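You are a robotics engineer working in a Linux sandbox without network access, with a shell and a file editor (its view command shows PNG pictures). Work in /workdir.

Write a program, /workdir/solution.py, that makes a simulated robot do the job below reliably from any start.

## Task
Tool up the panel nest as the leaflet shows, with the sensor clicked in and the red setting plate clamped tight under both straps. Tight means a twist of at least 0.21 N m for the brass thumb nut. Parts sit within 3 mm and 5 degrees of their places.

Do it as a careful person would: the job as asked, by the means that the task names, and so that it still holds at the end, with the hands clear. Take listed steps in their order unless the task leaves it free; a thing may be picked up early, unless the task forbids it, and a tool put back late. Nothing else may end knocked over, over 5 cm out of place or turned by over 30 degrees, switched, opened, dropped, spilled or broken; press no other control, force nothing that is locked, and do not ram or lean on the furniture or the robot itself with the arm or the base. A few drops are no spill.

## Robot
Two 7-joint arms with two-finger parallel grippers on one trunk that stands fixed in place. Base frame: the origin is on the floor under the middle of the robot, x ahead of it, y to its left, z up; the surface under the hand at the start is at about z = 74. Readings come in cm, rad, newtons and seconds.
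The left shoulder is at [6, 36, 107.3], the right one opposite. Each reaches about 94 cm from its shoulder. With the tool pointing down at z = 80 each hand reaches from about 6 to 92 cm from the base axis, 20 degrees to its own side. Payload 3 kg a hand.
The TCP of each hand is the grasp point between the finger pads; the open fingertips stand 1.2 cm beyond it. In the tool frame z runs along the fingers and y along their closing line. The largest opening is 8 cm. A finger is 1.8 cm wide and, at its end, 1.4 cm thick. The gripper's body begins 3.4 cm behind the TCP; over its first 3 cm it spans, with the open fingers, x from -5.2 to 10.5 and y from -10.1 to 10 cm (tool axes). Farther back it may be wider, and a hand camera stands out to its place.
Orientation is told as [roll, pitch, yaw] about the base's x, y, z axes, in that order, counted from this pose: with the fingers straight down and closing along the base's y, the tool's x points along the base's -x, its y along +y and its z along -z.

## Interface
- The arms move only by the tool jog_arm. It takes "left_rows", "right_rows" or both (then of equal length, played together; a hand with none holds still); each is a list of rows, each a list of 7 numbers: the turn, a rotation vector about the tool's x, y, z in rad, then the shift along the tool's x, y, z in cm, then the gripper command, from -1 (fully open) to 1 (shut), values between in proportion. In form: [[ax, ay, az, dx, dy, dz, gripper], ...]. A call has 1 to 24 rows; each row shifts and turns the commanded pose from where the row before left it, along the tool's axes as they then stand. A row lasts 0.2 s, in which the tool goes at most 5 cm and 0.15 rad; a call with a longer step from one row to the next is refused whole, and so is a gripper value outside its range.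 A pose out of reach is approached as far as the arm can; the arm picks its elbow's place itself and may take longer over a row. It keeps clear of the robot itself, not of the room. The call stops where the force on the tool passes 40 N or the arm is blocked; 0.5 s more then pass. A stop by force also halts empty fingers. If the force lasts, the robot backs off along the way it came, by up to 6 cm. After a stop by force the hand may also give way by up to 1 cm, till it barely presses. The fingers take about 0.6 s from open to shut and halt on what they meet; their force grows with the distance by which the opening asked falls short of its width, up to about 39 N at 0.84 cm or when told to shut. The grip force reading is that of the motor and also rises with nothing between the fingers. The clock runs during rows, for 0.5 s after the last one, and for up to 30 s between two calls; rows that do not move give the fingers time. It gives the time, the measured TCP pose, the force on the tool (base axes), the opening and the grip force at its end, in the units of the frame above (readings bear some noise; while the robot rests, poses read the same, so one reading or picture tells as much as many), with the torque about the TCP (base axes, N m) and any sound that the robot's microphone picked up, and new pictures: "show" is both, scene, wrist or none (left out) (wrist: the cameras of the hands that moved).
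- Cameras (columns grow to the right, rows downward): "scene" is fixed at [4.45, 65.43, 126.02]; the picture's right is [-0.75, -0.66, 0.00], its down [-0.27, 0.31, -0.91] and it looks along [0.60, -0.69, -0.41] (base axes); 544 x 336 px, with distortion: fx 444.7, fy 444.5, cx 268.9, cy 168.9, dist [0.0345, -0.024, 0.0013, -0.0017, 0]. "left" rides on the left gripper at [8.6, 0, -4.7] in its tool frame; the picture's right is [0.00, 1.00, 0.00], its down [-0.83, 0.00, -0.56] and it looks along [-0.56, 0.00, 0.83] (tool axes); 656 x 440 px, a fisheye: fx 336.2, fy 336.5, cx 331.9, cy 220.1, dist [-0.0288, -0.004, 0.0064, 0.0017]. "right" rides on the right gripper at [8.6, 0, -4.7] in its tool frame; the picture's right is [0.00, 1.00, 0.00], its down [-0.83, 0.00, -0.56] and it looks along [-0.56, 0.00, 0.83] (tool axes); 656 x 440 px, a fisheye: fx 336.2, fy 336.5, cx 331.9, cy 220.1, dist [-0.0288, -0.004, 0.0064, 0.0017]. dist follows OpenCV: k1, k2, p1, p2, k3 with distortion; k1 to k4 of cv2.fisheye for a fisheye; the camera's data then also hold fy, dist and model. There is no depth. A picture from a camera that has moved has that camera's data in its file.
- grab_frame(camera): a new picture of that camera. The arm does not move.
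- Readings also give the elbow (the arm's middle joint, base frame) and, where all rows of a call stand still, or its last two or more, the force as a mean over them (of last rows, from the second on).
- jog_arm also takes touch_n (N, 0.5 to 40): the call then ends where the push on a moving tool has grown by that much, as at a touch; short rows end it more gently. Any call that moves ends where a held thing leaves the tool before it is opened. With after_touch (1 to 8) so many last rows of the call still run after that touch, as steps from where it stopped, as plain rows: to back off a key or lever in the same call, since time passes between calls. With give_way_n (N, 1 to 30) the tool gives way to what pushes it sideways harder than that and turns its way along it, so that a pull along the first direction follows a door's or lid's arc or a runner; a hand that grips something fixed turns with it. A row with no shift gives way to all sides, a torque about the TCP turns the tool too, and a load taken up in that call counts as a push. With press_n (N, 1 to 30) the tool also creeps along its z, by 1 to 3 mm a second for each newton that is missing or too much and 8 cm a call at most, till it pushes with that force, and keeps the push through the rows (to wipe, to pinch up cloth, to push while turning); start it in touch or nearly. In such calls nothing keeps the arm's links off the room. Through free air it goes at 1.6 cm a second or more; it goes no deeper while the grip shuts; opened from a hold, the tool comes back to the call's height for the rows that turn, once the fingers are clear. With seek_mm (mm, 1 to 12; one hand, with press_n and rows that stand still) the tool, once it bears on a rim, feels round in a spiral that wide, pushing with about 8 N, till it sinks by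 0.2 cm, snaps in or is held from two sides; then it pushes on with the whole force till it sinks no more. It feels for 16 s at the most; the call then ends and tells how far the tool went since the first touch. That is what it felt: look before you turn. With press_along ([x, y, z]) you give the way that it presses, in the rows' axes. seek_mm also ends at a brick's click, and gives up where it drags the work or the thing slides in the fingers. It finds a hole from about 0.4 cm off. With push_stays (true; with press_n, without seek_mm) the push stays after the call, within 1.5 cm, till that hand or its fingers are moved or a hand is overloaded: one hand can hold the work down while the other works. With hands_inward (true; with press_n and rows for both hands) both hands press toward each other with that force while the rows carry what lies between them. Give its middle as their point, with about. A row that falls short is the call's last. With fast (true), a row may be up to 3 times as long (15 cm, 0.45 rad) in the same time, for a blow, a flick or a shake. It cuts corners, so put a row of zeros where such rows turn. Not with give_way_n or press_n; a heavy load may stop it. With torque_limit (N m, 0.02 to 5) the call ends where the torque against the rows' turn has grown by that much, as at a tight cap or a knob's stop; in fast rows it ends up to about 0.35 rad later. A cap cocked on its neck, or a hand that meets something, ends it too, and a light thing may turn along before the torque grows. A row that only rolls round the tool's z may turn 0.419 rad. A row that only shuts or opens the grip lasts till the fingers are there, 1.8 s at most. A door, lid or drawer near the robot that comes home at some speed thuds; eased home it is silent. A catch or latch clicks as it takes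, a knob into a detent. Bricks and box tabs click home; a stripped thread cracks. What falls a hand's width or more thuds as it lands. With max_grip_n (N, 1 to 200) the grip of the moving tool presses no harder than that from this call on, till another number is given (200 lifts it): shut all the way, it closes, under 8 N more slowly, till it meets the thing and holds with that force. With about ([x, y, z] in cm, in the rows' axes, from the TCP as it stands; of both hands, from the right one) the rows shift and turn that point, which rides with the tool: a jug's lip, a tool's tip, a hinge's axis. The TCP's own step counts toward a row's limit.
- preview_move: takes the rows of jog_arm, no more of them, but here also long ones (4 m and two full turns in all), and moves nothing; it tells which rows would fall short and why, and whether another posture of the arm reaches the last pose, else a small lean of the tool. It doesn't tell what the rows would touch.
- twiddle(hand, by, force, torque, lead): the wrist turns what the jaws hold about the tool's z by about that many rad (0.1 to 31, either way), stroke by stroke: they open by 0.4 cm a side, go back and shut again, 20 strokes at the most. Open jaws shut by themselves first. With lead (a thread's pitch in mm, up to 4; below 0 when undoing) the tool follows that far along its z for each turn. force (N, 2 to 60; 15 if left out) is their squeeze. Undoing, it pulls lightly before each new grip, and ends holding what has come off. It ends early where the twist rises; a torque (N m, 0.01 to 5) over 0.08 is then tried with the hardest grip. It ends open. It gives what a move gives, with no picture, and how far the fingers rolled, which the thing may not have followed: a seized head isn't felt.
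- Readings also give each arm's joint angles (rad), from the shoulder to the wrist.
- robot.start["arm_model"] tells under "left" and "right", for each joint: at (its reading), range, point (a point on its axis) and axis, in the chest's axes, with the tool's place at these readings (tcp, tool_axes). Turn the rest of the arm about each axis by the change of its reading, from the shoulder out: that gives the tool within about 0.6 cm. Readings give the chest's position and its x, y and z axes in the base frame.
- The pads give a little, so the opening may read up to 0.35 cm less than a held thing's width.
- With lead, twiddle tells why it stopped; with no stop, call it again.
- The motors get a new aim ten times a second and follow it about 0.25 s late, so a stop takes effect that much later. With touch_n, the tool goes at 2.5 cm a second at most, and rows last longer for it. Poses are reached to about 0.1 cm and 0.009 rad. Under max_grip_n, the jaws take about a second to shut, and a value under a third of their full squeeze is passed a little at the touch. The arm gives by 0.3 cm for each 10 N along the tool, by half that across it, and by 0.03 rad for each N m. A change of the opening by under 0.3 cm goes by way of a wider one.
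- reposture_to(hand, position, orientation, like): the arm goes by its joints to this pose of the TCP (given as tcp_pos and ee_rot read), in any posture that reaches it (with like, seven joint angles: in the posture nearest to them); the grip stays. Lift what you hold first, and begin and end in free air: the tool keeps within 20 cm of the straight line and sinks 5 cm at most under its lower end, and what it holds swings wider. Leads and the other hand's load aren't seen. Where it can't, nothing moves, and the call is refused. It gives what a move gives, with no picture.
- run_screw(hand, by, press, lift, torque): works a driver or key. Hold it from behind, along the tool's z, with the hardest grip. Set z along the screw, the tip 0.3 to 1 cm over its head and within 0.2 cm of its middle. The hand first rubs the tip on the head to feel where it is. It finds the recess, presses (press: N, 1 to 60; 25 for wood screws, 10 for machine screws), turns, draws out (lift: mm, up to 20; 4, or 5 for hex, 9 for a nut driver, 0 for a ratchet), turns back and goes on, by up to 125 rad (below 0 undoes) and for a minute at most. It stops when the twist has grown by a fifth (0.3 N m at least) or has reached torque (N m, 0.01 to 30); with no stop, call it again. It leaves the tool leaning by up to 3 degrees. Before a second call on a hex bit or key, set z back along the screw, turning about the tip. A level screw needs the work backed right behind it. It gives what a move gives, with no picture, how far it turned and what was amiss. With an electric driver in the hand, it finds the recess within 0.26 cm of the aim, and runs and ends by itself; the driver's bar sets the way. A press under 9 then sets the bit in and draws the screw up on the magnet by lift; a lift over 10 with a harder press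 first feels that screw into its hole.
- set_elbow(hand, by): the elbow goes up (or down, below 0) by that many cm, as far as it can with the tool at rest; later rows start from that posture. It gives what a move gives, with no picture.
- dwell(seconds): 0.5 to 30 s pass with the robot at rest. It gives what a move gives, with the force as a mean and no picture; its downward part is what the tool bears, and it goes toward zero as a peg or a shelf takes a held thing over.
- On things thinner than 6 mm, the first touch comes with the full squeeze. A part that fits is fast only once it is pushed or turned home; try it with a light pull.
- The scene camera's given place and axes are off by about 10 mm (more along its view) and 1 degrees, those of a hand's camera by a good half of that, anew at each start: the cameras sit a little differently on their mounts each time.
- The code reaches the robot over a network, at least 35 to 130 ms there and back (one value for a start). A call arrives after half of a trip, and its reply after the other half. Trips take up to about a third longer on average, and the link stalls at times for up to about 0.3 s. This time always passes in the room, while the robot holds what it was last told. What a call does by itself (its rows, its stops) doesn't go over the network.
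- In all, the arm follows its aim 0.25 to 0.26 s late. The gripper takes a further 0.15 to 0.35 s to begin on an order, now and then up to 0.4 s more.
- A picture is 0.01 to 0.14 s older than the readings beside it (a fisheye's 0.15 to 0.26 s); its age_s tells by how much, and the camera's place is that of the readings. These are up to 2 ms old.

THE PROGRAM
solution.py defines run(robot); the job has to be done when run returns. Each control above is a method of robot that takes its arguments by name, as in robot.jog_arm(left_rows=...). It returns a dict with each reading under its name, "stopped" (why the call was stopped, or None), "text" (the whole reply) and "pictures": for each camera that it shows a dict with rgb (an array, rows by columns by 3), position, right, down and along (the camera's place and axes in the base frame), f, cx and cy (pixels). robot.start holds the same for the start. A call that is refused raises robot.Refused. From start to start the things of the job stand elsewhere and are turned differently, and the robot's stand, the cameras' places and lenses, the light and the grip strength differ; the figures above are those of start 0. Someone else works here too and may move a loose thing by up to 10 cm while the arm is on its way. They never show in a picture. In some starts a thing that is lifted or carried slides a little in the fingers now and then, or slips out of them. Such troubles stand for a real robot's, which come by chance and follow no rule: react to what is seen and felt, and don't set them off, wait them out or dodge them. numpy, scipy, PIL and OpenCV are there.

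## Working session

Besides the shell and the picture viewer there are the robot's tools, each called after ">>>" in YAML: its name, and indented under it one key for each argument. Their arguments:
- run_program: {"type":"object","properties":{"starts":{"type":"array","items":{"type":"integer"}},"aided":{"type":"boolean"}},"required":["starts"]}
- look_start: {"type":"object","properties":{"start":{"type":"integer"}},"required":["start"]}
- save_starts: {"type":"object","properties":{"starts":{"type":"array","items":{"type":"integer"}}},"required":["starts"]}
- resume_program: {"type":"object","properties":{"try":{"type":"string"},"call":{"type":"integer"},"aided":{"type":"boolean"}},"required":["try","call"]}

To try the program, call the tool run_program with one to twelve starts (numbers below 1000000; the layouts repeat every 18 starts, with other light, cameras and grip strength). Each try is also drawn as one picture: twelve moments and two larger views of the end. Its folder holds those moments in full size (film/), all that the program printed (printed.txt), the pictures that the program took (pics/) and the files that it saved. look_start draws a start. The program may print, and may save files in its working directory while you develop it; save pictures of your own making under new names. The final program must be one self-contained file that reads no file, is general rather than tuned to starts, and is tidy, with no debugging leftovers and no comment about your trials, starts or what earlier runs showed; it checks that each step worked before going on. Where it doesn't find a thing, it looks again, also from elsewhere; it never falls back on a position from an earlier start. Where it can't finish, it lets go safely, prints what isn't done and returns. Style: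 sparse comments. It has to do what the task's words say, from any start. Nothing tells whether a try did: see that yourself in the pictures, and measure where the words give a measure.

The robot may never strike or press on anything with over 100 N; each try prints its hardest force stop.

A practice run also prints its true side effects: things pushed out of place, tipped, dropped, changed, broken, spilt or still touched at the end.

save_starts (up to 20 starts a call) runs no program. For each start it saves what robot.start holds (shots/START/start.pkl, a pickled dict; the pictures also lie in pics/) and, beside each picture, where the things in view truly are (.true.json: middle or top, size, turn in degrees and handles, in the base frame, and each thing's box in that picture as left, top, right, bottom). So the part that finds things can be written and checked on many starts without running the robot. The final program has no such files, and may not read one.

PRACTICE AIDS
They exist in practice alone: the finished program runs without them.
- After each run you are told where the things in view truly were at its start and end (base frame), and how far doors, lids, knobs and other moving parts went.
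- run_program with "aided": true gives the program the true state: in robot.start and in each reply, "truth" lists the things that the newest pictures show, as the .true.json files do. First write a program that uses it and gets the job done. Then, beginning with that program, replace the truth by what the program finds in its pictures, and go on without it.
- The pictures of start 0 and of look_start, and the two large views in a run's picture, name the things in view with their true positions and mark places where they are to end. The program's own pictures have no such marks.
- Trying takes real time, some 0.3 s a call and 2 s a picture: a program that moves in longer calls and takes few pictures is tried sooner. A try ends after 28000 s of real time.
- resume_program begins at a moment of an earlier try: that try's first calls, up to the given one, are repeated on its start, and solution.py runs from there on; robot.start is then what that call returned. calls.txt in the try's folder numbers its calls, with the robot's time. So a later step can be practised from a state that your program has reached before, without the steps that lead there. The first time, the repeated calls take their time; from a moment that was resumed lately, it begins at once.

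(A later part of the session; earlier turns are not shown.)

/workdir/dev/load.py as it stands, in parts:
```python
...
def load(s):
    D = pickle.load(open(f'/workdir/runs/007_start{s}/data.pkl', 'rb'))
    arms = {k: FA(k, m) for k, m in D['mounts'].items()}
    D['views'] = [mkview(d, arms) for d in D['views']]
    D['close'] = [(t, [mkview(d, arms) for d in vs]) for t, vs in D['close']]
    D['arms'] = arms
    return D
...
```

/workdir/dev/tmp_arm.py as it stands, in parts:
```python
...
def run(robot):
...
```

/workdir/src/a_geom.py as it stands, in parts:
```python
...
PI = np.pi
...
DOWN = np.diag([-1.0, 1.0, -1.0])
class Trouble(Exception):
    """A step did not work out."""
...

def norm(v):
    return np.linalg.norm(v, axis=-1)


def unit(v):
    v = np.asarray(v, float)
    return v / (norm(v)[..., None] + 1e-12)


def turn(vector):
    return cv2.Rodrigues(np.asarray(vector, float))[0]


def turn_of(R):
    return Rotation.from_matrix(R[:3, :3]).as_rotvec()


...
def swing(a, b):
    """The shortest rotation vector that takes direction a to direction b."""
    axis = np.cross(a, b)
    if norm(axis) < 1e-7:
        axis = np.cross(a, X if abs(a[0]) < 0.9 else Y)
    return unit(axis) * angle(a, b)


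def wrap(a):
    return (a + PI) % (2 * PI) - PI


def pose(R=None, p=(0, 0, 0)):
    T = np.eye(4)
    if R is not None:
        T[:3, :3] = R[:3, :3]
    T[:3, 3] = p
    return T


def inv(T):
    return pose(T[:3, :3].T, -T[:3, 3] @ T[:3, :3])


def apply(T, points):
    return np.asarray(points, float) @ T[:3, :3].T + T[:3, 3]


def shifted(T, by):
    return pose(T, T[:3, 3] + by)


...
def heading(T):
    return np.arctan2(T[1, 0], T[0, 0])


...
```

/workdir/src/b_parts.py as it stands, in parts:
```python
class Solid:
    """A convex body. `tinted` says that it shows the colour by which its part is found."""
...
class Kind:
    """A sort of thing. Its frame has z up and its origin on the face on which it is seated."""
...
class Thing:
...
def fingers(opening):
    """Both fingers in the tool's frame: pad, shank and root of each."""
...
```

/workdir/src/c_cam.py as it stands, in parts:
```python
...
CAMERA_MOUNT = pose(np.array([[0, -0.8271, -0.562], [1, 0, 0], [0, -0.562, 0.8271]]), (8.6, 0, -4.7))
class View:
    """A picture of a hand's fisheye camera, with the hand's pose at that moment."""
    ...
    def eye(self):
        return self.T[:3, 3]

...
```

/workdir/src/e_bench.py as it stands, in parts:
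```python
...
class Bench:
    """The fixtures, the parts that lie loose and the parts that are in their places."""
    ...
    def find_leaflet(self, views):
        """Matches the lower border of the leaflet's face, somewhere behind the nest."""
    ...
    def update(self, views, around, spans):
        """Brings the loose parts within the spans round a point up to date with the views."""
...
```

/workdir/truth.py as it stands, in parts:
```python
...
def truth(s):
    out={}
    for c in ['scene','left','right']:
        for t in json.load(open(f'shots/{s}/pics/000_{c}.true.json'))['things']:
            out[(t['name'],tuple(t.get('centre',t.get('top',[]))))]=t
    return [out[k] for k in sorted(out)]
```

```bash
cd /workdir && cat src/e_bench.py dev/tmp_arm.py dev/load.py dev/t3.py truth.py
```

```text
# ---------------------------------------------------------------- what is known of the bench

SURE = 0.45  # the share of a contour that a picture must confirm


class Bench:
    """The fixtures, the parts that lie loose and the parts that are in their places."""

    def __init__(self, nest):
        self.nest, self.level = nest, nest[2, 3] - NEST_HEIGHT
        self.studs = [Thing(STUD, nest @ pose(p=side * STUD_AT * Y)) for side in (1, -1)]
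        self.bases = [Thing(NEST, nest), Thing(RACKS, nest)]
        self.fixtures = self.bases + self.studs + [Thing(SCREW, nest @ pose(p=at))
                                                   for at in product((-6.5, 6.5), (-11, 11), (0,))]
        self.loose, self.placed = [], []

    def things(self, but=()):
        return [thing for thing in self.fixtures + self.placed + self.loose if thing not in but]

    def gap(self, points, but=(), horizon=2.0):
        points = points.reshape(-1, 3)
        low, high = points.min(0) - horizon, points.max(0) + horizon
        near = [thing for thing in self.things(but)
                if norm(np.clip(thing.middle, low, high) - thing.middle) < thing.kind.radius]
        return min([horizon, points[:, 2].min() - self.level] + [thing.gap(points, horizon) for thing in near])

    def ground(self, points):
        """The height of the broad surface under each point."""
        points = np.asarray(points, float)
        heights = np.full(points.shape[:-1], self.level)
        for base in self.bases + [thing for thing in self.placed + self.loose if thing.kind is PLATE]:
            local = apply(inv(base.T), points)[..., :2]
            for solid in (solid for solid in base.kind.solids if solid.tinted):
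                over = ((local > solid.corners.min(0)[:2]) & (local < solid.corners.max(0)[:2])).all(-1)
                heights = np.where(over, apply(base.T, solid.corners)[:, 2].max(), heights)
        return heights

    def find_leaflet(self, views):
        """Matches the lower border of the leaflet's face, somewhere behind the nest."""
        up = unit([14.5, 0, 26.5])
        border = [(y * Y + 0.9 * up, y * Y - 1.2 * X) for y in np.linspace(-20, 20, 9)]
        border += [(h * up + side * 20 * Y, h * up + side * 22.5 * Y) for h in (1, 3, 5, 7) for side in (1, -1)]
        poses = np.array([self.nest @ pose(turn(Z * yaw), (x, y, -NEST_HEIGHT)) for x, y, yaw in
                          product(np.arange(12, 36.0), np.arange(-24, 24, 1.2), np.arange(-0.4, 0.41, 0.05))])
        points = np.einsum("nij,mkj->knmi", poses[:, :3, :3], border) + poses[:, None, :3, 3]
        votes = 0
        for view in views:
            inner, outer = view.project(points)
            seen = sample(view.free, inner) * sample(view.free, outer)
            votes = votes + ((sample(view.tint("pale"), inner) - sample(view.tint("pale"), outer)) * seen).sum(1)
        if votes.max() < 10:
            return False
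        self.fixtures.append(Thing(LEAFLET, poses[votes.argmax()]))
        return True

    def sees(self, view, point, but=()):
        """Whether the point lies unhidden in the view."""
        sight = (point - view.eye)[None]
        return sample(view.free, view.project(point[None]))[0] > 0.5 and all(
            thing.kind.entry(apply(inv(thing.T), view.eye), sight @ thing.T[:3, :3])[0] > 0.98
            for thing in self.things(but) if norm(np.cross(thing.middle - view.eye, unit(sight))) < thing.kind.radius)

    def best_views(self, views, point, but=()):
        near = sorted((view for view in views if self.sees(view, point, but)), key=lambda v: norm(v.eye - point))
        return [view for view in near[:4] if norm(view.eye - point) < 65]

    def spots(self, views, around, spans):
        """Places near `around` at which the views agree on a part's colour: (colour, point), the largest first."""
        step = 0.4
        xs, ys = (np.arange(c - span, c + span, step) for c, span in zip(around, spans))
        floor = np.stack([*np.meshgrid(xs, ys, indexing="ij"), np.zeros((len(xs), len(ys)))], -1)
        floor[..., 2] = self.ground(floor)
        grid = floor[:, :, None] + np.outer((0.6, 1.3, 2.05), Z)
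        pixels = [view.project(grid).reshape(len(xs), -1, 2).astype(np.float32) for view in views]
        nearness = [ramp(norm(grid - view.eye), 75, 20).reshape(len(xs), -1) for view in views]
        found = []
        for colour in ("red", "blue", "orange", "yellow", "pale"):
            weights = [sample(view.telling(colour), p) * near for view, p, near in zip(views, pixels, nearness)]
            votes = sum(sample(view.tint(colour), p) * w for view, p, w in zip(views, pixels, weights))
            filled = (votes > 0.66 * sum(weights)) & (np.count_nonzero(weights, axis=0) >= 2)
            labels, _ = ndimage.label(filled.reshape(grid.shape[:3]), np.ones((3, 3, 3)))
            for n, window in enumerate(ndimage.find_objects(labels), 1):
                cells = grid[window][labels[window] == n]
                size = max(kind.radius for kind in KINDS if kind.colour == colour)
                if len(cells) >= 2 * size ** 2 and np.ptp(cells, axis=0).max() < 5 * size:
                    found.append((colour, cells))
        return sorted(found, key=lambda spot: -len(spot[1]))

    def update(self, views, around, spans):
        """Brings the loose parts within the spans round a point up to date with the views."""
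        for view in views:
            view.fixtures = self.fixtures
        for thing in [thing for thing in self.loose if (abs(thing.middle - around)[:2] < spans).all()]:
            chosen = self.best_views(views, thing.middle, [thing])
            if len(chosen) >= 2:
                self.loose.remove(thing)
                fit = refine(thing, chosen, self.things())
                fit = settled(fit, self.ground(fit.middle), chosen, self.things())
                if fit.score > max(0.62, thing.score - 0.1):
                    self.loose.append(fit)
        for colour, cells in self.spots(views, around, spans):
            for _ in range(3):
                whole = len(cells)
                for thing in self.placed + self.loose:
                    cells = cells[thing.kind.distance(apply(inv(thing.T), cells)) > 0.45]
                if len(cells) < max(4, 0.15 * whole):
                    break
                spot = cells.mean(0)
                chosen = self.best_views(views, spot)
                fit = recognise(colour, spot, self.ground(spot), chosen, self.things()) if len(chosen) > 1 else None
                if fit and fit.score > SURE and self.gap(fit.middle[None]) > 0:
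                    self.loose.append(fit)
                else:
                    axis = np.linalg.svd(cells - spot, full_matrices=False)[2][0]
                    cells = cells[(cells - spot) @ axis > (0 if np.ptp((cells - spot) @ axis) > 3 else np.inf)]


NEST_HOLES = np.array([(0, 0, 0)] + [(a * x, b * y, 0) for x, y in ((2.0, 3.4), (3.43, 6.62), (5.12, 4.93))
                                     for a, b in product((1, -1), repeat=2)])

def tool_pose(p, yaw=0.0, pitch=0.0):
    return pose(turn(Z * yaw) @ turn(Y * pitch) @ DOWN, p)

def lean_and_yaw(T):
    lean = swing(-Z, T[:3, 2])
    return lean, heading(turn(-lean) @ T[:3, :3] @ DOWN)

def between(A, B, spin, fractions):
    (lean_a, yaw), (lean_b, _) = lean_and_yaw(A), lean_and_yaw(B)
    return [pose(turn(lean_a + f * (lean_b - lean_a)) @ turn(Z * (yaw + f * spin)) @ DOWN,
                 A[:3, 3] + f * (B[:3, 3] - A[:3, 3])) for f in fractions]

class Arm:
    def __init__(self, robot, side):
        self.robot, self.side = robot, side
        self.outward = 1 if side == "left" else -1
        self.mount = CAMERA_MOUNT
        model = robot.start["arm_model"][side]
        chest = pose(np.array(robot.start["chest axes"], float).T, robot.start["chest position"])
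        self.zero, self.limits = np.array(model["at"]), np.array(model["range"])
        self.pivots, self.axes = apply(chest, model["point"]), unit(np.array(model["axis"]) @ chest[:3, :3].T)
        self.zero_tool = chest @ pose(np.array(model["tool_axes"], float).T, model["tcp"])
        self.read(robot.start)
        self.aim, self.grip = self.T, -1.0

    def read(self, reply):
        def get(name):
            return np.array(reply[f"{self.side}_{name}"], float)
        self.T = pose(Rotation.from_euler("xyz", get("ee_rot")).as_matrix() @ DOWN, get("tcp_pos"))
        self.force, self.moment, self.joints = get("force"), get("moment"), get("joint angles")
        self.opening = float(get("opening"))
        return reply

    def chain(self, joints):
        R, p, pivots, axes = np.eye(3), np.zeros(3), [], []
        for pivot, axis, change in zip(self.pivots, self.axes, joints - self.zero):
            pivots.append(R @ pivot + p)
            axes.append(R @ axis)
            R = R @ turn(axis * change)
            p = pivots[-1] - R @ pivot
        return pose(R, p) @ self.zero_tool, np.array(pivots), np.array(axes)

    def follow(self, joints, poses):
        margin = np.inf
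        for T in poses:
            for _ in range(8):
                now, pivots, axes = self.chain(joints)
                miss = np.r_[(T[:3, 3] - now[:3, 3]) / 40, cv2.Rodrigues(T[:3, :3] @ now[:3, :3].T)[0].ravel()]
                if norm(miss) < 0.004:
                    break
                J = np.c_[np.cross(axes, now[:3, 3] - pivots) / 40, axes].T
                joints = joints + J.T @ np.linalg.solve(J @ J.T + 0.002 * np.eye(6), miss)
            else:
                return joints, -1.0
        return joints, min((joints - self.limits[:, 0]).min(), (self.limits[:, 1] - joints).min())

    def move(self, T, look=False):
        short = wrap(lean_and_yaw(T)[1] - lean_and_yaw(self.aim)[1])
        opts = [(self.follow(self.joints, between(self.aim, T, s, np.linspace(0, 1, 12)[1:])), s) for s in (short, short - np.sign(short) * 2 * PI)]
        (q, m), spin = opts[0] if opts[0][0][1] > 0.15 else max(opts, key=lambda o: o[0][1])
        n = int(max(norm(T[:3, 3] - self.aim[:3, 3]) / 4.8, (abs(spin) + norm(lean_and_yaw(T)[0] - lean_and_yaw(self.aim)[0])) / 0.145)) + 1
        rows = []
        for P in between(self.aim, T, spin, np.arange(1, n + 1) / n):
            D = inv(self.aim) @ P; self.aim = P
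            rows.append([*map(float, turn_of(D)), *map(float, D[:3, 3]), self.grip])
        if look: rows += [[0.0] * 6 + [self.grip]] * 3
        for i in range(0, len(rows), 24):
            kw = dict(show='wrist') if look and i + 24 >= len(rows) else {}
            r = self.read(self.robot.jog_arm(**{self.side + '_rows': rows[i:i + 24]}, **kw))
            if r['stopped']: print(r['stopped']); self.aim = self.T; raise Trouble('stop')
        LOG.append((self.side, T, self.T, q, self.joints, look))
        for t in r.get('truth', []): TRUTH[(t['name'], round(t['centre'][0]), round(t['centre'][1]))] = t
        if look:
            v = View(self, r['pictures'][self.side]); v.truth = r.get('truth'); v.pic = r['pictures'][self.side]
            return v
LOG = []; TRUTH = {}
def viewpoint(target, distance, yaw, pitch=0.0, sight=(0, 0)):
    T = tool_pose((0, 0, 0), yaw, pitch)
    return shifted(T, target - apply(T @ CAMERA_MOUNT, unit([*sight, 1]) * distance))

def run(robot):
    import pickle
    arms = L, R = Arm(robot, 'left'), Arm(robot, 'right')
    park = {L: tool_pose((42, 44, 102), 0, .2), R: tool_pose((42, -48, 102), 0, .2)}
    views = [a.move(park[a], True) for a in arms]
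    for a, pts in ((L, ((68, 40), (68, 12), (42, 14))), (R, ((68, -46), (68, -18), (42, -18)))):
        for x, y in pts: views.append(a.move(tool_pose((x, y, 102), 0, .2), True))
    R.move(park[R])
    ms = [m for m in (match_holes(find_rings(v, np.array([64, -3, 75.9]), 26, 0.1)) for v in views) if m]
    nest = max(ms, key=lambda m: len(m[0]))[2]
    for a in arms:
        for yaw, pitch, d, sight in ((0, -0.3, 19, (0, 0)), (-1.0, 0.15, 19, (.2, -.1)), (1.2, 0.3, 18, (-.2, -.1)), (2.6, 0.2, 20, (0, -.2))):
            views.append(a.move(viewpoint(nest[:3, 3], d, -yaw * a.outward, pitch, sight), True))
        a.move(park[a])
    nest, counts = calibrate(views, arms, nest)
    print(len(ms), counts, nest[:3, 3].round(2), round(heading(nest), 3))
    close = []
    try:
        things = sorted(TRUTH.values(), key=lambda t: -t['centre'][1])
        for a in arms:
            for t in things:
                c = np.array(t['centre'])
                if (c[1] > 0) != (a is L): continue
                yaw = heading(nest)
                a.move(shifted(a.aim, Z * max(0, 90 - a.aim[2, 3])))
                T = viewpoint(c, 16, yaw, 0, (0.45, -0.3)); a.move(pose(T, (*T[:2, 3], 90)))
                close.append((t, [a.move(T, True), a.move(viewpoint(c, 17, yaw, 0, (-0.45, 0)), True)]))
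            a.move(shifted(a.aim, Z * 8)); a.move(park[a])
    except Trouble: pass
    pk = lambda v: dict(side=v.arm.side, tool=v.tool, opening=v.opening, pic=v.pic, truth=v.truth)
    pickle.dump(dict(views=[pk(v) for v in views], close=[(t, [pk(v) for v in vs]) for t, vs in close], nest=nest, mounts={a.side: a.mount for a in arms}, log=LOG), open('data.pkl', 'wb'))
import pickle, glob, sys, time
for f in sorted(glob.glob('/workdir/src/[a-y]_*.py')): exec(compile(open(f).read(), f, 'exec'))
np.set_printoptions(precision=3, suppress=True, linewidth=200)
class FA:
    def __init__(s, side, mount): s.side, s.mount = side, mount
def mkview(d, arms):
    a = arms[d['side']]; a.T, a.opening = d['tool'], d['opening']
    v = View(a, d['pic']); v.truth = d.get('truth'); return v
def load(s):
    D = pickle.load(open(f'/workdir/runs/007_start{s}/data.pkl', 'rb'))
    arms = {k: FA(k, m) for k, m in D['mounts'].items()}
    D['views'] = [mkview(d, arms) for d in D['views']]
    D['close'] = [(t, [mkview(d, arms) for d in vs]) for t, vs in D['close']]
    D['arms'] = arms
    return D
STARTS = [0, 4, 8, 11, 13, 14, 15, 16]
def save(rows, f='/workdir/pics/a.png'):
    R = []
    for r in rows:
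        h = max(i.shape[0] for i in r); R.append(np.hstack([cv2.copyMakeBorder(np.ascontiguousarray(i), 0, h - i.shape[0], 0, 3, 0) for i in r]))
    w = max(i.shape[1] for i in R); cv2.imwrite(f, np.vstack([cv2.copyMakeBorder(i, 0, 3, 0, w - i.shape[1], 0) for i in R])[..., ::-1])
NAMES={'gloss sensor':SENSOR,'lifter shoe':SHOE,'corner locator':LOCATOR,'setting plate':PLATE,'clamp riser':RISER,'strap clamp':STRAP,'brass thumb nut':NUT}
def centre(t):
    c=t.kind.corners; return apply(t.T,(c.min(0)+c.max(0))/2)
def draw(t,v,others=(),size=None,sc=3,at=None,text=None):
    u=v.project(t.middle if at is None else at); size=size or int(2.6*t.kind.radius*v.focal[0]/norm(t.middle-v.eye))+6
    if sc>20: sc=sc/size
    M=np.array([[sc,0,-(u[0]-size/2)*sc],[0,sc,-(u[1]-size/2)*sc]])
    im=cv2.warpAffine(v.rgb,M,(int(round(size*sc)),int(round(size*sc))),flags=cv2.INTER_CUBIC)
    _,sorts,px,_=contour(t,v,others)
    for s,p in zip(sorts,px@M[:,:2].T+M[:,2]):
        cv2.circle(im,(int(round(p[0])),int(round(p[1]))),1,[(255,0,0),(0,255,0),(255,0,255)][s],-1)
    cv2.putText(im,text or '%.2f'%agreement(t,[v],others),(2,12),0,.45,(255,255,0),1)
    return im
def fixtures(N):
    return [Thing(NEST,N),Thing(RACKS,N)]+[Thing(STUD,N@pose(p=(0,s*STUD_AT,0))) for s in (1,-1)]
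exec(open('dev/load.py').read())
sys.path.insert(0,'/workdir')
from truth import truth
ims=[]
for s in STARTS:
    D=load(s); B=Bench(D['nest']); t0=time.time()
    ok=B.find_leaflet(D['views'][:8]); t1=time.time()
    L=B.fixtures[-1]
    B.update(D['views'],apply(B.nest,[3,-3,0]),(32,60)); t2=time.time()
    print('==',s,ok,centre(L).round(1),round(np.degrees(heading(L.T))-90),'%.1fs %.1fs'%(t1-t0,t2-t1),len(B.loose),np.sort([t.score for t in B.loose]).round(2))
    left=list(B.loose)
    for t in truth(s):
        m=[f for f in left if norm(centre(f)-t['centre'])<1.5]
        if not m: print('  MISSED',t['name'],t['centre'],t['tilt']); continue
        f=m[0]; left.remove(f)
        if f.kind is not NAMES[t['name']] or norm(centre(f)-t['centre'])>.25 or abs(np.degrees(f.tilt)-t['tilt'])>5: print('  OFF',t['name'],f.kind.name,t['centre'],(centre(f)-t['centre']).round(2),t['tilt'],np.degrees(f.tilt).round(),round(f.score,2))
    for f in left: print('  FALSE',f.kind.name,f.middle,f.score)
xs=np.arange(-40,50,.2); ys=np.arange(-85,85,.2)
G=apply(B.nest,np.stack([*np.meshgrid(xs,ys,indexing='ij'),np.zeros((len(xs),len(ys)))-2],-1))
acc=0;w=1e-9
for v in D['views'][:8]:
    p=v.project(G); ww=(sample(v.free,p)/norm(G-v.eye)**8*1e12)[...,None]; acc=acc+sample(v.rgb,p)*ww; w=w+ww
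a=(acc/w).astype(np.uint8)
for x in range(-40,50,10):
    for y in range(-80,85,10): cv2.circle(a,(int((y+85)*5),int((x+40)*5)),2,(255,0,0),-1)
save([[a]])
import json,glob
def truth(s):
    out={}
    for c in ['scene','left','right']:
        for t in json.load(open(f'shots/{s}/pics/000_{c}.true.json'))['things']:
            out[(t['name'],tuple(t.get('centre',t.get('top',[]))))]=t
    return [out[k] for k in sorted(out)]
```

View /workdir/start0/pics/000_scene.png

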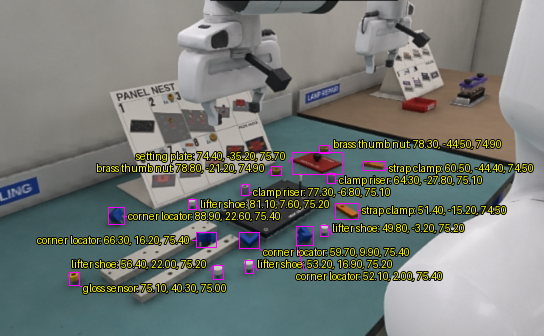

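```bash
cd /workdir && ls pics runs/003_start0 runs/003_start0/pics runs/004_start0/pics runs/007_start15 | head -120; python -c "
from truth import truth
for t in truth(15): print(t)
"
```

```text
pics:
a.png
scenes0.png
scenes1.png

runs/003_start0:
calls.txt
film
film.png
pics
printed.txt
solution.py

runs/003_start0/pics:
000_left.json
000_left.png
000_right.json
000_right.png
000_scene.json
000_scene.png
002_left.json
002_left.png
003_left.json
003_left.png
005_left.json
005_left.png
006_left.json
006_left.png
007_left.json
007_left.png
009_left.json
009_left.png
010_left.json
010_left.png
012_left.json
012_left.png
014_left.json
014_left.png
016_left.json
016_left.png
017_left.json
017_left.png

runs/004_start0/pics:
000_left.json
000_left.png
000_right.json
000_right.png
000_scene.json
000_scene.png
004_right.json
004_right.png
008_right.json
008_right.png
011_right.json
011_right.png
014_right.json
014_right.png
019_right.json
019_right.png
022_right.json
022_right.png
026_right.json
026_right.png
030_right.json
030_right.png
033_right.json
033_right.png
038_right.json
038_right.png
041_right.json
041_right.png
046_right.json
046_right.png
049_right.json
049_right.png
054_right.json
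054_right.png
058_right.json
058_right.png
062_right.json
062_right.png
066_right.json
066_right.png
073_left.json
073_left.png
078_left.json
078_left.png
083_left.json
083_left.png
088_left.json
088_left.png
092_left.json
092_left.png
098_left.json
098_left.png
103_left.json
103_left.png
107_left.json
107_left.png
113_left.json
113_left.png
117_left.json
117_left.png

runs/007_start15:
calls.txt
data.pkl
film
film.png
pics
printed.txt
solution.py
{'name': 'brass thumb nut', 'centre': [70.4, -20.5, 74.9], 'size': [2.8, 2.8, 1.8], 'yaw': 33.0, 'tilt': 0, 'foot_top_z': [74.0, 75.8], 'box': [309, 171, 333, 195]}
{'name': 'brass thumb nut', 'centre': [74.2, -48.7, 74.9], 'size': [2.8, 2.8, 1.8], 'yaw': 57.0, 'tilt': 0, 'foot_top_z': [74.0, 75.8], 'box': [124, 199, 143, 219]}
{'name': 'clamp riser', 'centre': [44.2, -35.0, 75.1], 'size': [2.0, 2.0, 2.1], 'yaw': 13.0, 'tilt': 0, 'foot_top_z': [74.0, 76.1], 'box': [173, -36, 203, -11]}
{'name': 'clamp riser', 'centre': [51.8, -22.1, 75.1], 'size': [2.0, 2.0, 2.1], 'yaw': 42.0, 'tilt': 0, 'foot_top_z': [74.0, 76.1], 'box': [293, 19, 315, 38]}
{'name': 'corner locator', 'centre': [42.5, 35.6, 75.4], 'size': [3.0, 3.0, 3.0], 'yaw': 90.0, 'tilt': 28, 'foot_top_z': [73.1, 77.8], 'box': [664, 32, 681, 61]}
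{'name': 'corner locator', 'centre': [45.1, 14.5, 75.4], 'size': [3.0, 3.0, 3.0], 'yaw': -40.0, 'tilt': 28, 'foot_top_z': [73.1, 77.8], 'box': [578, 8, 618, 50]}
{'name': 'corner locator', 'centre': [62.1, 44.9, 75.4], 'size': [3.0, 3.0, 3.0], 'yaw': -159.0, 'tilt': 28, 'foot_top_z': [73.1, 77.8], 'box': [664, 148, 684, 174]}
{'name': 'corner locator', 'centre': [75.0, 11.7, 75.4], 'size': [3.0, 3.0, 3.0], 'yaw': -156.0, 'tilt': 28, 'foot_top_z': [73.1, 77.8], 'box': [525, 203, 546, 231]}
{'name': 'gloss sensor', 'centre': [71.6, 2.0, 75.0], 'size': [1.6, 1.6, 2.0], 'yaw': -147.0, 'tilt': 0, 'foot_top_z': [74.0, 76.0], 'box': [482, 187, 495, 202]}
{'name': 'lifter shoe', 'centre': [49.6, 18.8, 75.2], 'size': [1.7, 1.7, 2.3], 'yaw': 146.0, 'tilt': 0, 'foot_top_z': [74.0, 76.3], 'box': [601, 53, 621, 72]}
{'name': 'lifter shoe', 'centre': [51.0, 27.4, 75.1], 'size': [1.7, 1.7, 2.3], 'yaw': -127.0, 'tilt': 180, 'foot_top_z': [74.0, 76.3], 'box': [632, 74, 649, 93]}
{'name': 'lifter shoe', 'centre': [67.3, 45.5, 75.1], 'size': [1.7, 1.7, 2.3], 'yaw': 173.0, 'tilt': 180, 'foot_top_z': [74.0, 76.3], 'box': [658, 177, 669, 189]}
{'name': 'lifter shoe', 'centre': [69.8, 13.4, 74.8], 'size': [1.7, 1.7, 2.3], 'yaw': 103.0, 'tilt': 90, 'foot_top_z': [73.7, 76.0], 'box': [547, 175, 560, 193]}
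{'name': 'setting plate', 'centre': [66.2, -34.0, 75.7], 'size': [12.0, 9.0, 3.3], 'yaw': -11.0, 'tilt': 0, 'foot_top_z': [74.0, 77.3], 'box': [175, 96, 255, 201]}
{'name': 'strap clamp', 'centre': [52.0, -16.6, 74.5], 'size': [6.0, 2.0, 1.0], 'yaw': -27.0, 'tilt': 0, 'foot_top_z': [74.0, 75.0], 'box': [336, 2, 384, 58]}
{'name': 'strap clamp', 'centre': [73.4, -6.7, 74.5], 'size': [6.0, 2.0, 1.0], 'yaw': -47.0, 'tilt': 0, 'foot_top_z': [74.0, 75.0], 'box': [403, 182, 448, 220]}
```

```bash
cd /workdir && python -c "
import cv2,glob,numpy as np
fs=sorted(glob.glob('runs/003_start0/pics/0*_left.png'))[1:]
ims=[cv2.putText(cv2.resize(cv2.imread(f),None,fx=.6,fy=.6),f[-12:],(5,15),0,.5,(0,255,255)) for f in fs]
while len(ims)%4: ims.append(ims[0]*0)
cv2.imwrite('pics/a.png',np.vstack([np.hstack(ims[i:i+4]) for i in range(0,len(ims),4)]))
"
```

```text
(no output)
```

View /workdir/pics/a.png

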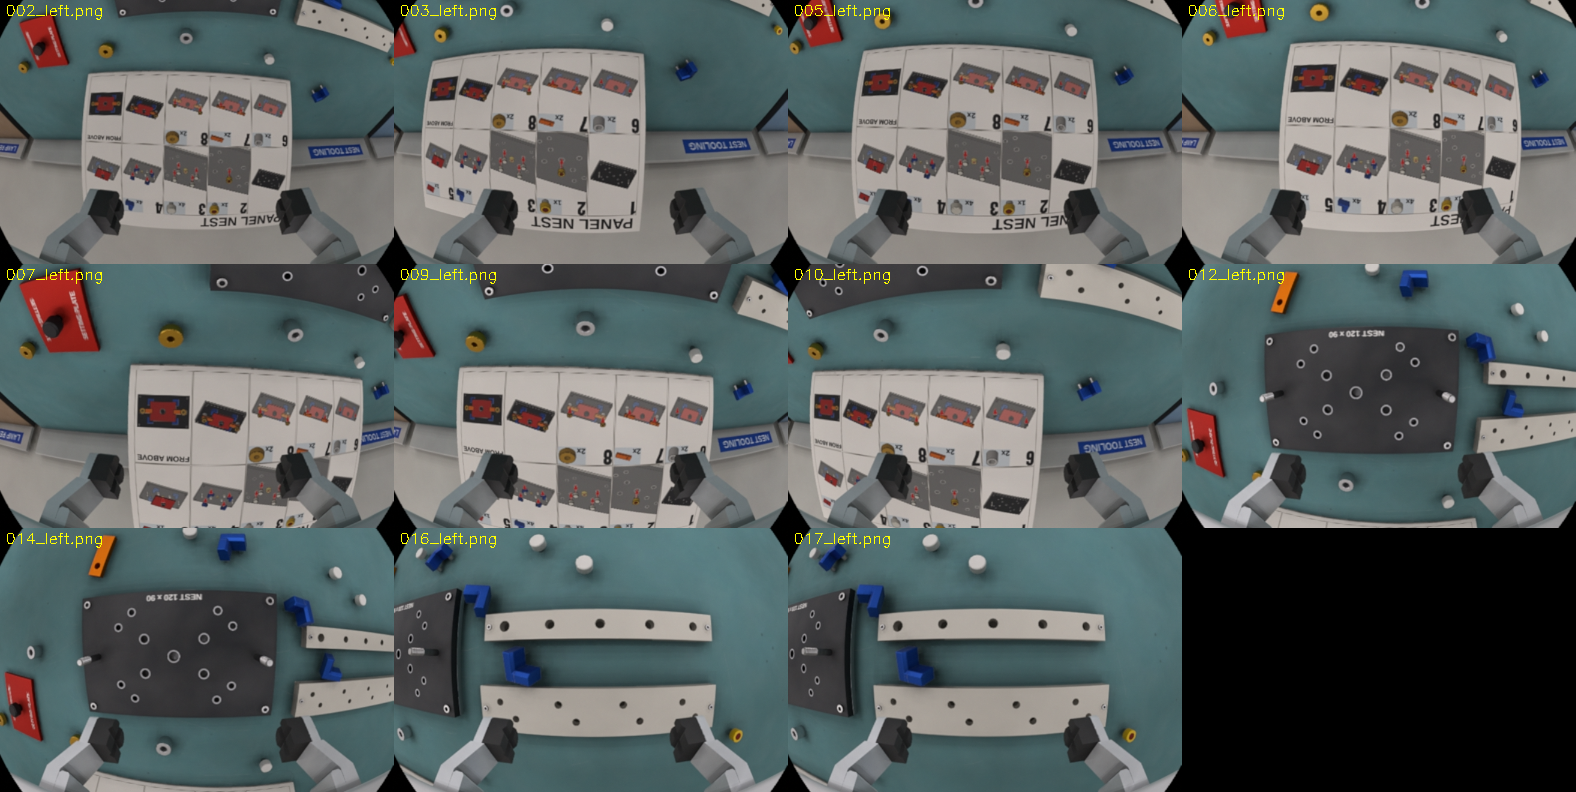

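```bash
cd /workdir && python -c "
import cv2,numpy as np
a=cv2.imread('runs/003_start0/pics/007_left.png')[::-1,::-1]
b=cv2.imread('runs/003_start0/pics/006_left.png')[::-1,::-1]
A=cv2.resize(a[60:280,200:450],None,fx=4,fy=4,interpolation=cv2.INTER_CUBIC)
B=cv2.resize(a[160:230,330:440],None,fx=6,fy=6,interpolation=cv2.INTER_CUBIC)
C=cv2.resize(a[280:420,480:640],None,fx=3.2,fy=3.2,interpolation=cv2.INTER_CUBIC)
o=np.zeros((880,1000+660,3),np.uint8); o[:,:1000]=A; o[:420,1000:]=B; o[425:425+C.shape[0],1000:1000+C.shape[1]]=C
cv2.imwrite('pics/a.png',o)
"
```

```text
(no output)
```

View /workdir/pics/a.png

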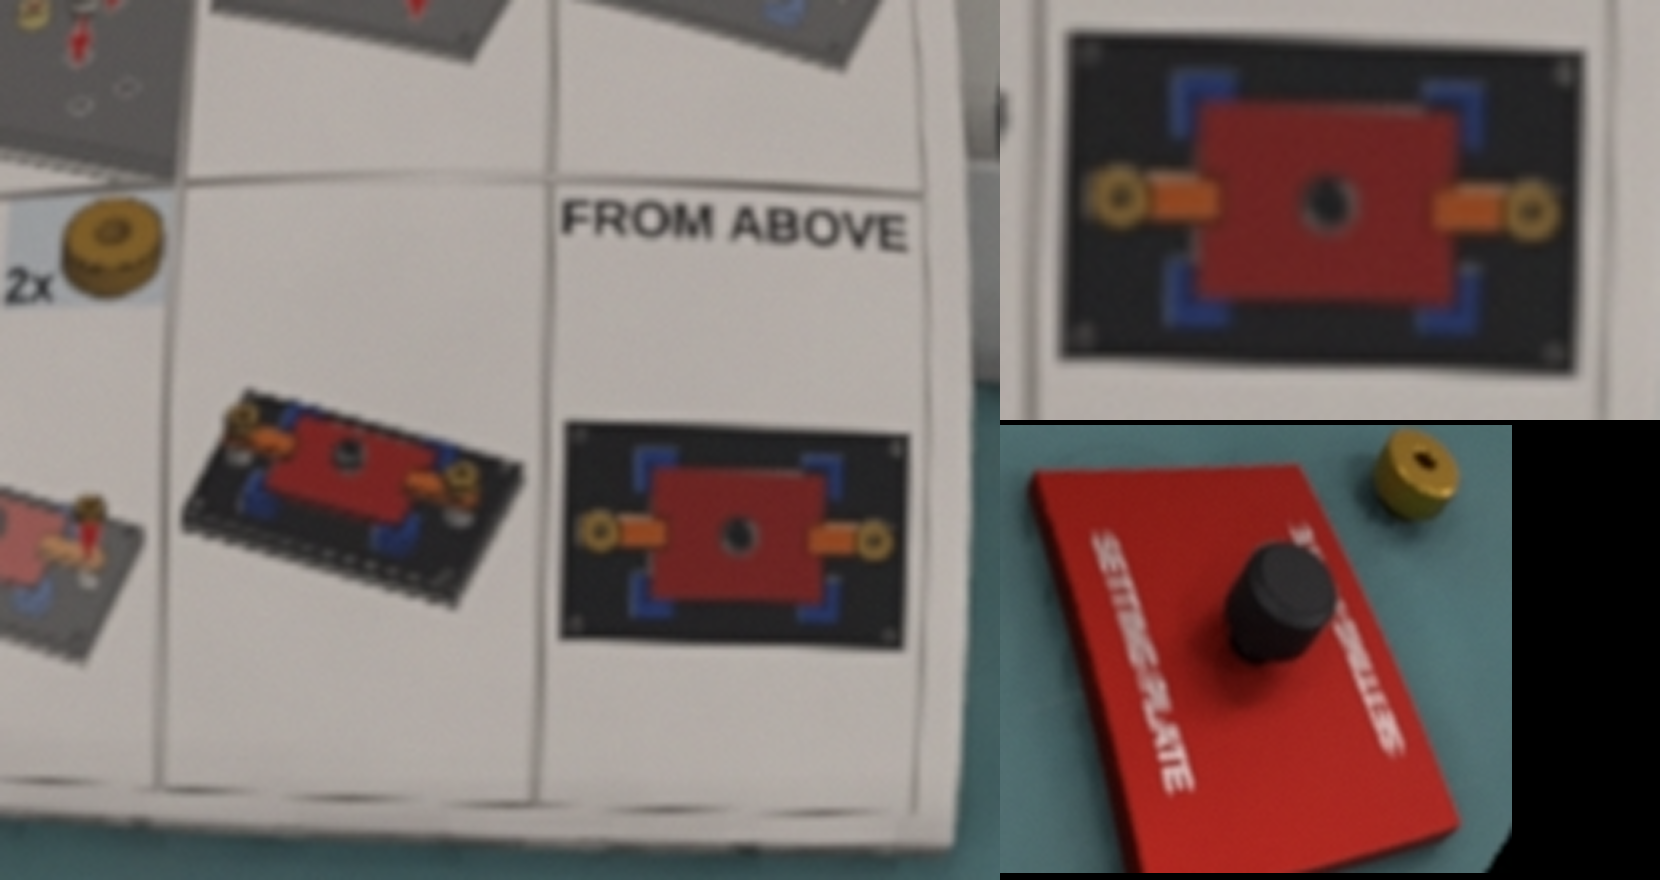

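```bash
cd /workdir && python - <<'E'
import pickle,numpy as np
np.set_printoptions(precision=2,suppress=True)
d=pickle.load(open('shots/0/start.pkl','rb'))
for s in ('left','right'):
    m=d['arm_model'][s]
    for k in m: print(s,k,np.array(m[k]).tolist())
print(d.keys()); print(d['text'][:1500])
import cv2
a=cv2.imread('shots/0/pics/000_left.png')[...,::-1]; print((a==d['pictures']['left']['rgb']).all())
E
head -5 runs/007_start0/calls.txt | cut -c1-200; ls runs/007_start0/pics | head -12; df -h /workdir | tail -1; du -sh runs
```

```text
left at [0.26058, -0.03962, 0.10821, 2.15845, 0.00489, 1.02241, 0.36617]
left range [[-2.86234, 2.86234], [-1.72788, 1.72788], [-2.86234, 2.86234], [0.10472, 3.03687], [-2.86234, 2.86234], [-0.57596, 3.12414], [-3.64774, 2.07694]]
left point [[6.0, 36.0, 0.0], [6.0, 36.0, 0.0], [4.79, 36.32, 31.58], [12.48, 33.35, 31.9], [47.08, 20.04, 18.92], [47.08, 20.04, 18.92], [55.3, 16.89, 8.22]]
left axis [[0.0, 0.0, -1.0], [0.2577, 0.9662, 0.0], [0.0382, -0.0102, -0.9992], [0.3605, 0.9328, 0.0043], [-0.7968, 0.3055, 0.5213], [0.3581, 0.9337, 0.0001], [0.0, -0.0001, 1.0]]
left slides [False, False, False, False, False, False, False]
left tcp [55.3, 16.89, -1.78]
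left tool_axes [[-1.0, 0.0001, 0.0], [0.0001, 1.0, 0.0001], [0.0, 0.0001, -1.0]]
right at [0.00052, -0.14888, 0.06039, 2.26387, 0.01047, 1.02625, 0.05463]
right range [[-2.86234, 2.86234], [-1.72788, 1.72788], [-2.86234, 2.86234], [0.10472, 3.03687], [-2.86234, 2.86234], [-0.57596, 3.12414], [-3.64774, 2.07694]]
right point [[6.0, -36.0, 0.0], [6.0, -36.0, 0.0], [1.31, -36.0, 31.25], [9.46, -35.5, 32.47], [46.52, -33.38, 19.64], [46.52, -33.38, 19.64], [55.3, -32.9, 8.94]]
right axis [[0.0, 0.0, 1.0], [-0.0005, 1.0, 0.0], [-0.1483, -0.0001, 0.9889], [-0.0602, 0.9982, -0.009], [0.8541, 0.0468, -0.518], [-0.0548, 0.9985, 0.0], [0.0, 0.0, -1.0]]
right slides [False, False, False, False, False, False, False]
right tcp [55.3, -32.9, -1.06]
right tool_axes [[-1.0, -0.0001, 0.0], [-0.0001, 1.0, 0.0], [0.0, 0.0, -1.0]]
dict_keys(['stopped', 'text', 'time_s', 'left_tcp_pos', 'left_ee_rot', 'left_force', 'left_moment', 'left_opening', 'left_gripper_force', 'left_joint angles', 'left_elbow', 'right_tcp_pos', 'right_ee_rot', 'right_force', 'right_moment', 'right_opening', 'right_gripper_force', 'right_joint angles', 'right_elbow', 'chest position', 'chest axes', 'pictures', 'arm_model'])
time_s: 0.0
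left_tcp_pos: [55.31, 16.89, 105.53]
left_ee_rot: [0.0, 0.0, 0.0]
left_force: [0.2, -0.7, -0.7]
left_moment: [-0.02, -0.01, -0.01]
left_opening: 8.01
left_gripper_force: 0.1
left_joint angles: [0.26, -0.04, 0.108, 2.159, 0.005, 1.023, 0.367]
left_elbow: [12.72, 33.14, 139.24]
right_tcp_pos: [55.3, -32.9, 106.24]
right_ee_rot: [0.0, 0.0, 0.0]
right_force: [-0.1, -0.2, -0.1]
right_moment: [0.0, -0.01, -0.03]
right_opening: 8.0
right_gripper_force: 0.0
right_joint angles: [0.0, -0.148, 0.061, 2.264, 0.01, 1.026, 0.054]
right_elbow: [9.5, -35.74, 139.62]
chest position: [0.01, -0.01, 107.3]
chest axes: [[1.0, 0.0, 0.0], [0.0, 1.0, 0.0], [0.0, 0.0, 1.0]]
True
1 2.6 s jog_arm
2 4.8 s jog_arm
3 7.2 s jog_arm
4 9.6 s jog_arm
5 11.9 s jog_arm
000_left.json
000_left.png
000_right.json
000_right.png
000_scene.json
000_scene.png
001_left.json
001_left.png
002_right.json
002_right.png
003_left.json
003_left.png
/dev/vda        252G  2.0G   80G   3% /
551M	runs
```

```bash
cd /workdir && cat > src/f_arm.py <<'E'
# ---------------------------------------------------------------- the arms

HAND = Kind("hand", "pale", [
    Solid([(a * x, b * y, z) for x, y, z in ((2.0, 10.2, -3.4), (2.2, 10.4, -10), (3.1, 3.2, -7.5), (3.2, 3.2, -11.5))
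           for a, b in product((1, -1), repeat=2)]),
    box((-5.2, -2.9), (-1.55, 1.55), (-8, -4.4)),
    Solid([(x, y, z) for x, z in ((7.4, -6.1), (9.3, -4.7), (11, -7), (9.2, -8.5), (3, -9.5)) for y in (-1.4, 1.4)]),
    rod(4.6, -22, -11.5), box((-3, 3), (0, 9), (-17, -11.5))], spacing=0.4)


@lru_cache(200)
def jaws(opening):
    return Kind("jaws", "dark", fingers(opening))


def tool_pose(p, yaw=0.0, pitch=0.0):
    return pose(turn(Z * yaw) @ turn(Y * pitch) @ DOWN, p)


def viewpoint(target, distance, yaw, pitch, sight):
    """The hand's pose from which its camera has the target at `sight` in the picture."""
    T = tool_pose((0, 0, 0), yaw, pitch)
    return shifted(T, target - apply(T @ CAMERA_MOUNT, unit([*sight, 1]) * distance))


def lean_of(T):
    return swing(-Z, T[:3, 2])


def yaw_of(T):
    return heading(turn(-lean_of(T)) @ T[:3, :3] @ DOWN)


def way(A, B, step, laps=0):
    """Poses from A on to B; with laps = 1 the hand turns the long way round."""
    spin = wrap(yaw_of(B) - yaw_of(A))
    spin -= laps * np.copysign(2 * PI, spin)
    lean, yaw, sway, shift = lean_of(A), yaw_of(A), lean_of(B) - lean_of(A), B[:3, 3] - A[:3, 3]
    n = int(max(norm(shift) / step, (abs(spin) + norm(sway)) / 0.145)) + 1
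    return [pose(turn(lean + f * sway) @ turn(Z * (yaw + f * spin)) @ DOWN, A[:3, 3] + f * shift)
            for f in np.arange(1, n + 1) / n]


class Arm:
    def __init__(self, robot, side):
        self.robot, self.side = robot, side
        self.outward = 1 if side == "left" else -1
        model = robot.start["arm_model"][side]
        chest = pose(np.array(robot.start["chest axes"], float).T, robot.start["chest position"])
        self.zero, self.limits = np.array(model["at"]), np.array(model["range"])
        self.pivots, self.axes = apply(chest, model["point"]), unit(np.array(model["axis"]) @ chest[:3, :3].T)
        self.zero_tool = chest @ pose(np.array(model["tool_axes"], float).T, model["tcp"])
        self.rest = tool_pose((42, 50 * self.outward, 102), 0, 0.2)
        self.mount, self.grip = CAMERA_MOUNT, -1.0
        self.held = None  # the part in the fingers, posed in the tool's frame
        self.read(robot.start)

    def read(self, reply):
        def get(name):
            return np.array(reply[f"{self.side}_{name}"], float)
        self.T = pose(Rotation.from_euler("xyz", get("ee_rot")).as_matrix() @ DOWN, get("tcp_pos"))
        self.force, self.moment, self.joints = get("force"), get("moment"), get("joint angles")
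        self.opening = float(get("opening"))
        return reply

    @property
    def load(self):
        return Thing(self.held.kind, self.T @ self.held.T)

    def chain(self, joints):
        """The tool's pose, and each joint's pivot and axis."""
        R, p, pivots, axes = np.eye(3), np.zeros(3), [], []
        for pivot, axis, change in zip(self.pivots, self.axes, joints - self.zero):
            pivots.append(R @ pivot + p)
            axes.append(R @ axis)
            R = R @ turn(axis * change)
            p = pivots[-1] - R @ pivot
        return pose(R, p) @ self.zero_tool, np.array(pivots), np.array(axes)

    def follow(self, joints, poses):
        """The joint angles with which the arm passes through the poses, or None where it cannot."""
        passed = []
        for T in poses:
            for _ in range(10):
                now, pivots, axes = self.chain(joints)
                miss = np.r_[(T[:3, 3] - now[:3, 3]) / 40, cv2.Rodrigues(T[:3, :3] @ now[:3, :3].T)[0].ravel()]
                if norm(miss) < 0.01:
                    break
                J = np.hstack([cross(axes, now[:3, 3] - pivots) / 40, axes]).T
                joints = joints + J.T @ np.linalg.solve(J @ J.T + 0.002 * np.eye(6), miss)
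            else:
                return None
            passed.append(joints)
        return np.array(passed)

    def slack(self, joints):
        """How far the joints stay from their stops, and the elbow from being stretched."""
        return min((joints - self.limits[:, 0]).min(), (self.limits[:, 1] - joints).min(), joints[..., 3].min() - 0.55)

    def posture(self, T):
        """The joint angles for a pose, coming from the arm's first posture, or None."""
        unspun = pose(turn(lean_of(T)) @ DOWN, T[:3, 3])
        passed = self.follow(self.zero, way(self.zero_tool, unspun, 5)[::-3][::-1])
        if passed is None:
            return None
        joints, middle = passed[-1].copy(), self.limits[6].mean()
        joints[6] = middle + wrap(joints[6] + yaw_of(T) * np.sign(self.axes[6, 2]) - middle)
        return joints if self.slack(joints) > 0.12 else None

    def bulk(self, joints):
        """Middles of balls of about 6 cm radius: seven that fill the links, four that fill the hand."""
        T, pivots, _ = self.chain(joints)
        return np.vstack([np.linspace(pivots[3], pivots[4], 5),
                          apply(T, [(0, 0, -23), (0, 0, -17), (0, -7, -7), (0, 7, -7), (0, 0, -4), (7, 0, -8)])])

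    def jog(self, rows, **options):
        rows = [[*map(float, row), self.grip] for row in rows]
        reply = self.read(self.robot.jog_arm(**{self.side + "_rows": rows}, **options))
        if self.held and self.opening < 0.3:
            name, self.held = self.held.kind.name, None
            raise Trouble(f"the {name} slipped out of the fingers")
        if reply["stopped"] and not options.keys() & {"touch_n", "press_n", "torque_limit"}:
            raise Trouble(reply["stopped"])
        return reply

    def wait(self, rows=2, **options):
        return self.jog(np.zeros((rows, 6)), **options)

    def move(self, T, step=4.8, laps=0, **options):
        """Goes straight to the pose; tells whether a touch ended the move before that."""
        poses = [self.T] + way(self.T, T, step, laps)
        rows = [np.r_[turn_of(D), D[:3, 3]] for D in (inv(a) @ b for a, b in zip(poses, poses[1:]))]
        for first in range(0, len(rows), 24):
            if self.jog(rows[first:first + 24], **options)["stopped"]:
                return True
        if norm(self.T[:3, 3] - T[:3, 3]) > 1.5 or norm(turn_of(inv(self.T) @ T)) > 0.1:
            raise Trouble(f"the {self.side} arm fell short of its aim")
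        return False

    def settle(self, T, within=0.04):
        for _ in range(4):
            if norm(self.T[:3, 3] - T[:3, 3]) < within and norm(turn_of(inv(self.T) @ T)) < within / 4:
                break
            self.move(T, 1.0)

    def set_opening(self, opening):
        self.grip = float(np.clip(1 - opening / 4, -1, 1))
        for _ in range(3):
            before = self.opening
            self.wait(3)
            if abs(self.opening - opening) < 0.15 or abs(self.opening - before) < 0.03:
                break

    def look(self):
        return View(self, self.wait(1, show="wrist")["pictures"][self.side])


E
python - <<'E'
import re
p='/workdir/src/a_geom.py'; s=open(p).read()
s=s.replace('''def norm(v):
    return np.linalg.norm(v, axis=-1)
''','''def norm(v):
    return np.sqrt(np.einsum("...i,...i", v, v))


def cross(a, b):
    return a[..., [1, 2, 0]] * b[..., [2, 0, 1]] - a[..., [2, 0, 1]] * b[..., [1, 2, 0]]
''')
open(p,'w').write(s)
import glob
for p in glob.glob('/workdir/src/*.py'):
    s=open(p).read(); open(p,'w').write(s.replace('np.cross(','cross('))
E
cat > dev/prof.py <<'E'
exec(open('dev/load.py').read())
import cProfile,pstats
D=load(15); B=Bench(D['nest'])
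def f():
    B.find_leaflet(D['views'][:8]); B.update(D['views'],apply(B.nest,[3,-3,0]),(32,60))
cProfile.run('f()','/tmp/p'); pstats.Stats('/tmp/p').sort_stats('tottime').print_stats(14)
E
python dev/prof.py | cut -c1-150
```

```text
Tue Dec 22 14:30:02 2026    /tmp/p

         7971698 function calls (7958338 primitive calls) in 16.159 seconds

   Ordered by: internal time
   List reduced from 268 to 14 due to restriction <14>

   ncalls  tottime  percall  cumtime  percall filename:lineno(function)
   224311    1.851    0.000    1.851    0.000 /workdir/src/a_geom.py:31(cross)
    60255    1.470    0.000    2.446    0.000 /workdir/src/b_parts.py:14(entry)
   214710    1.207    0.000    1.207    0.000 {method 'reduce' of 'numpy.ufunc' objects}
   329866    1.044    0.000    1.095    0.000 /workdir/src/a_geom.py:76(apply)
    54648    0.976    0.000    2.364    0.000 /workdir/src/c_cam.py:61(project)
    11176    0.887    0.000    3.188    0.000 /workdir/src/b_parts.py:96(outline)
    11176    0.822    0.000   10.421    0.001 /workdir/src/d_fit.py:35(contour)
    45280    0.746    0.000    0.746    0.000 {remap}
     6460    0.592    0.000    7.582    0.001 /workdir/src/d_fit.py:52(seek_edges)
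   278174    0.550    0.000    1.107    0.000 /workdir/src/a_geom.py:27(norm)
        6    0.514    0.086    0.625    0.104 /workdir/src/b_parts.py:33(skin)
     1572    0.482    0.000    5.666    0.004 /workdir/src/d_fit.py:114(slide_to_colour)
   278175    0.428    0.000    0.428    0.000 {built-in method numpy._core._multiarray_umath.c_einsum}
```

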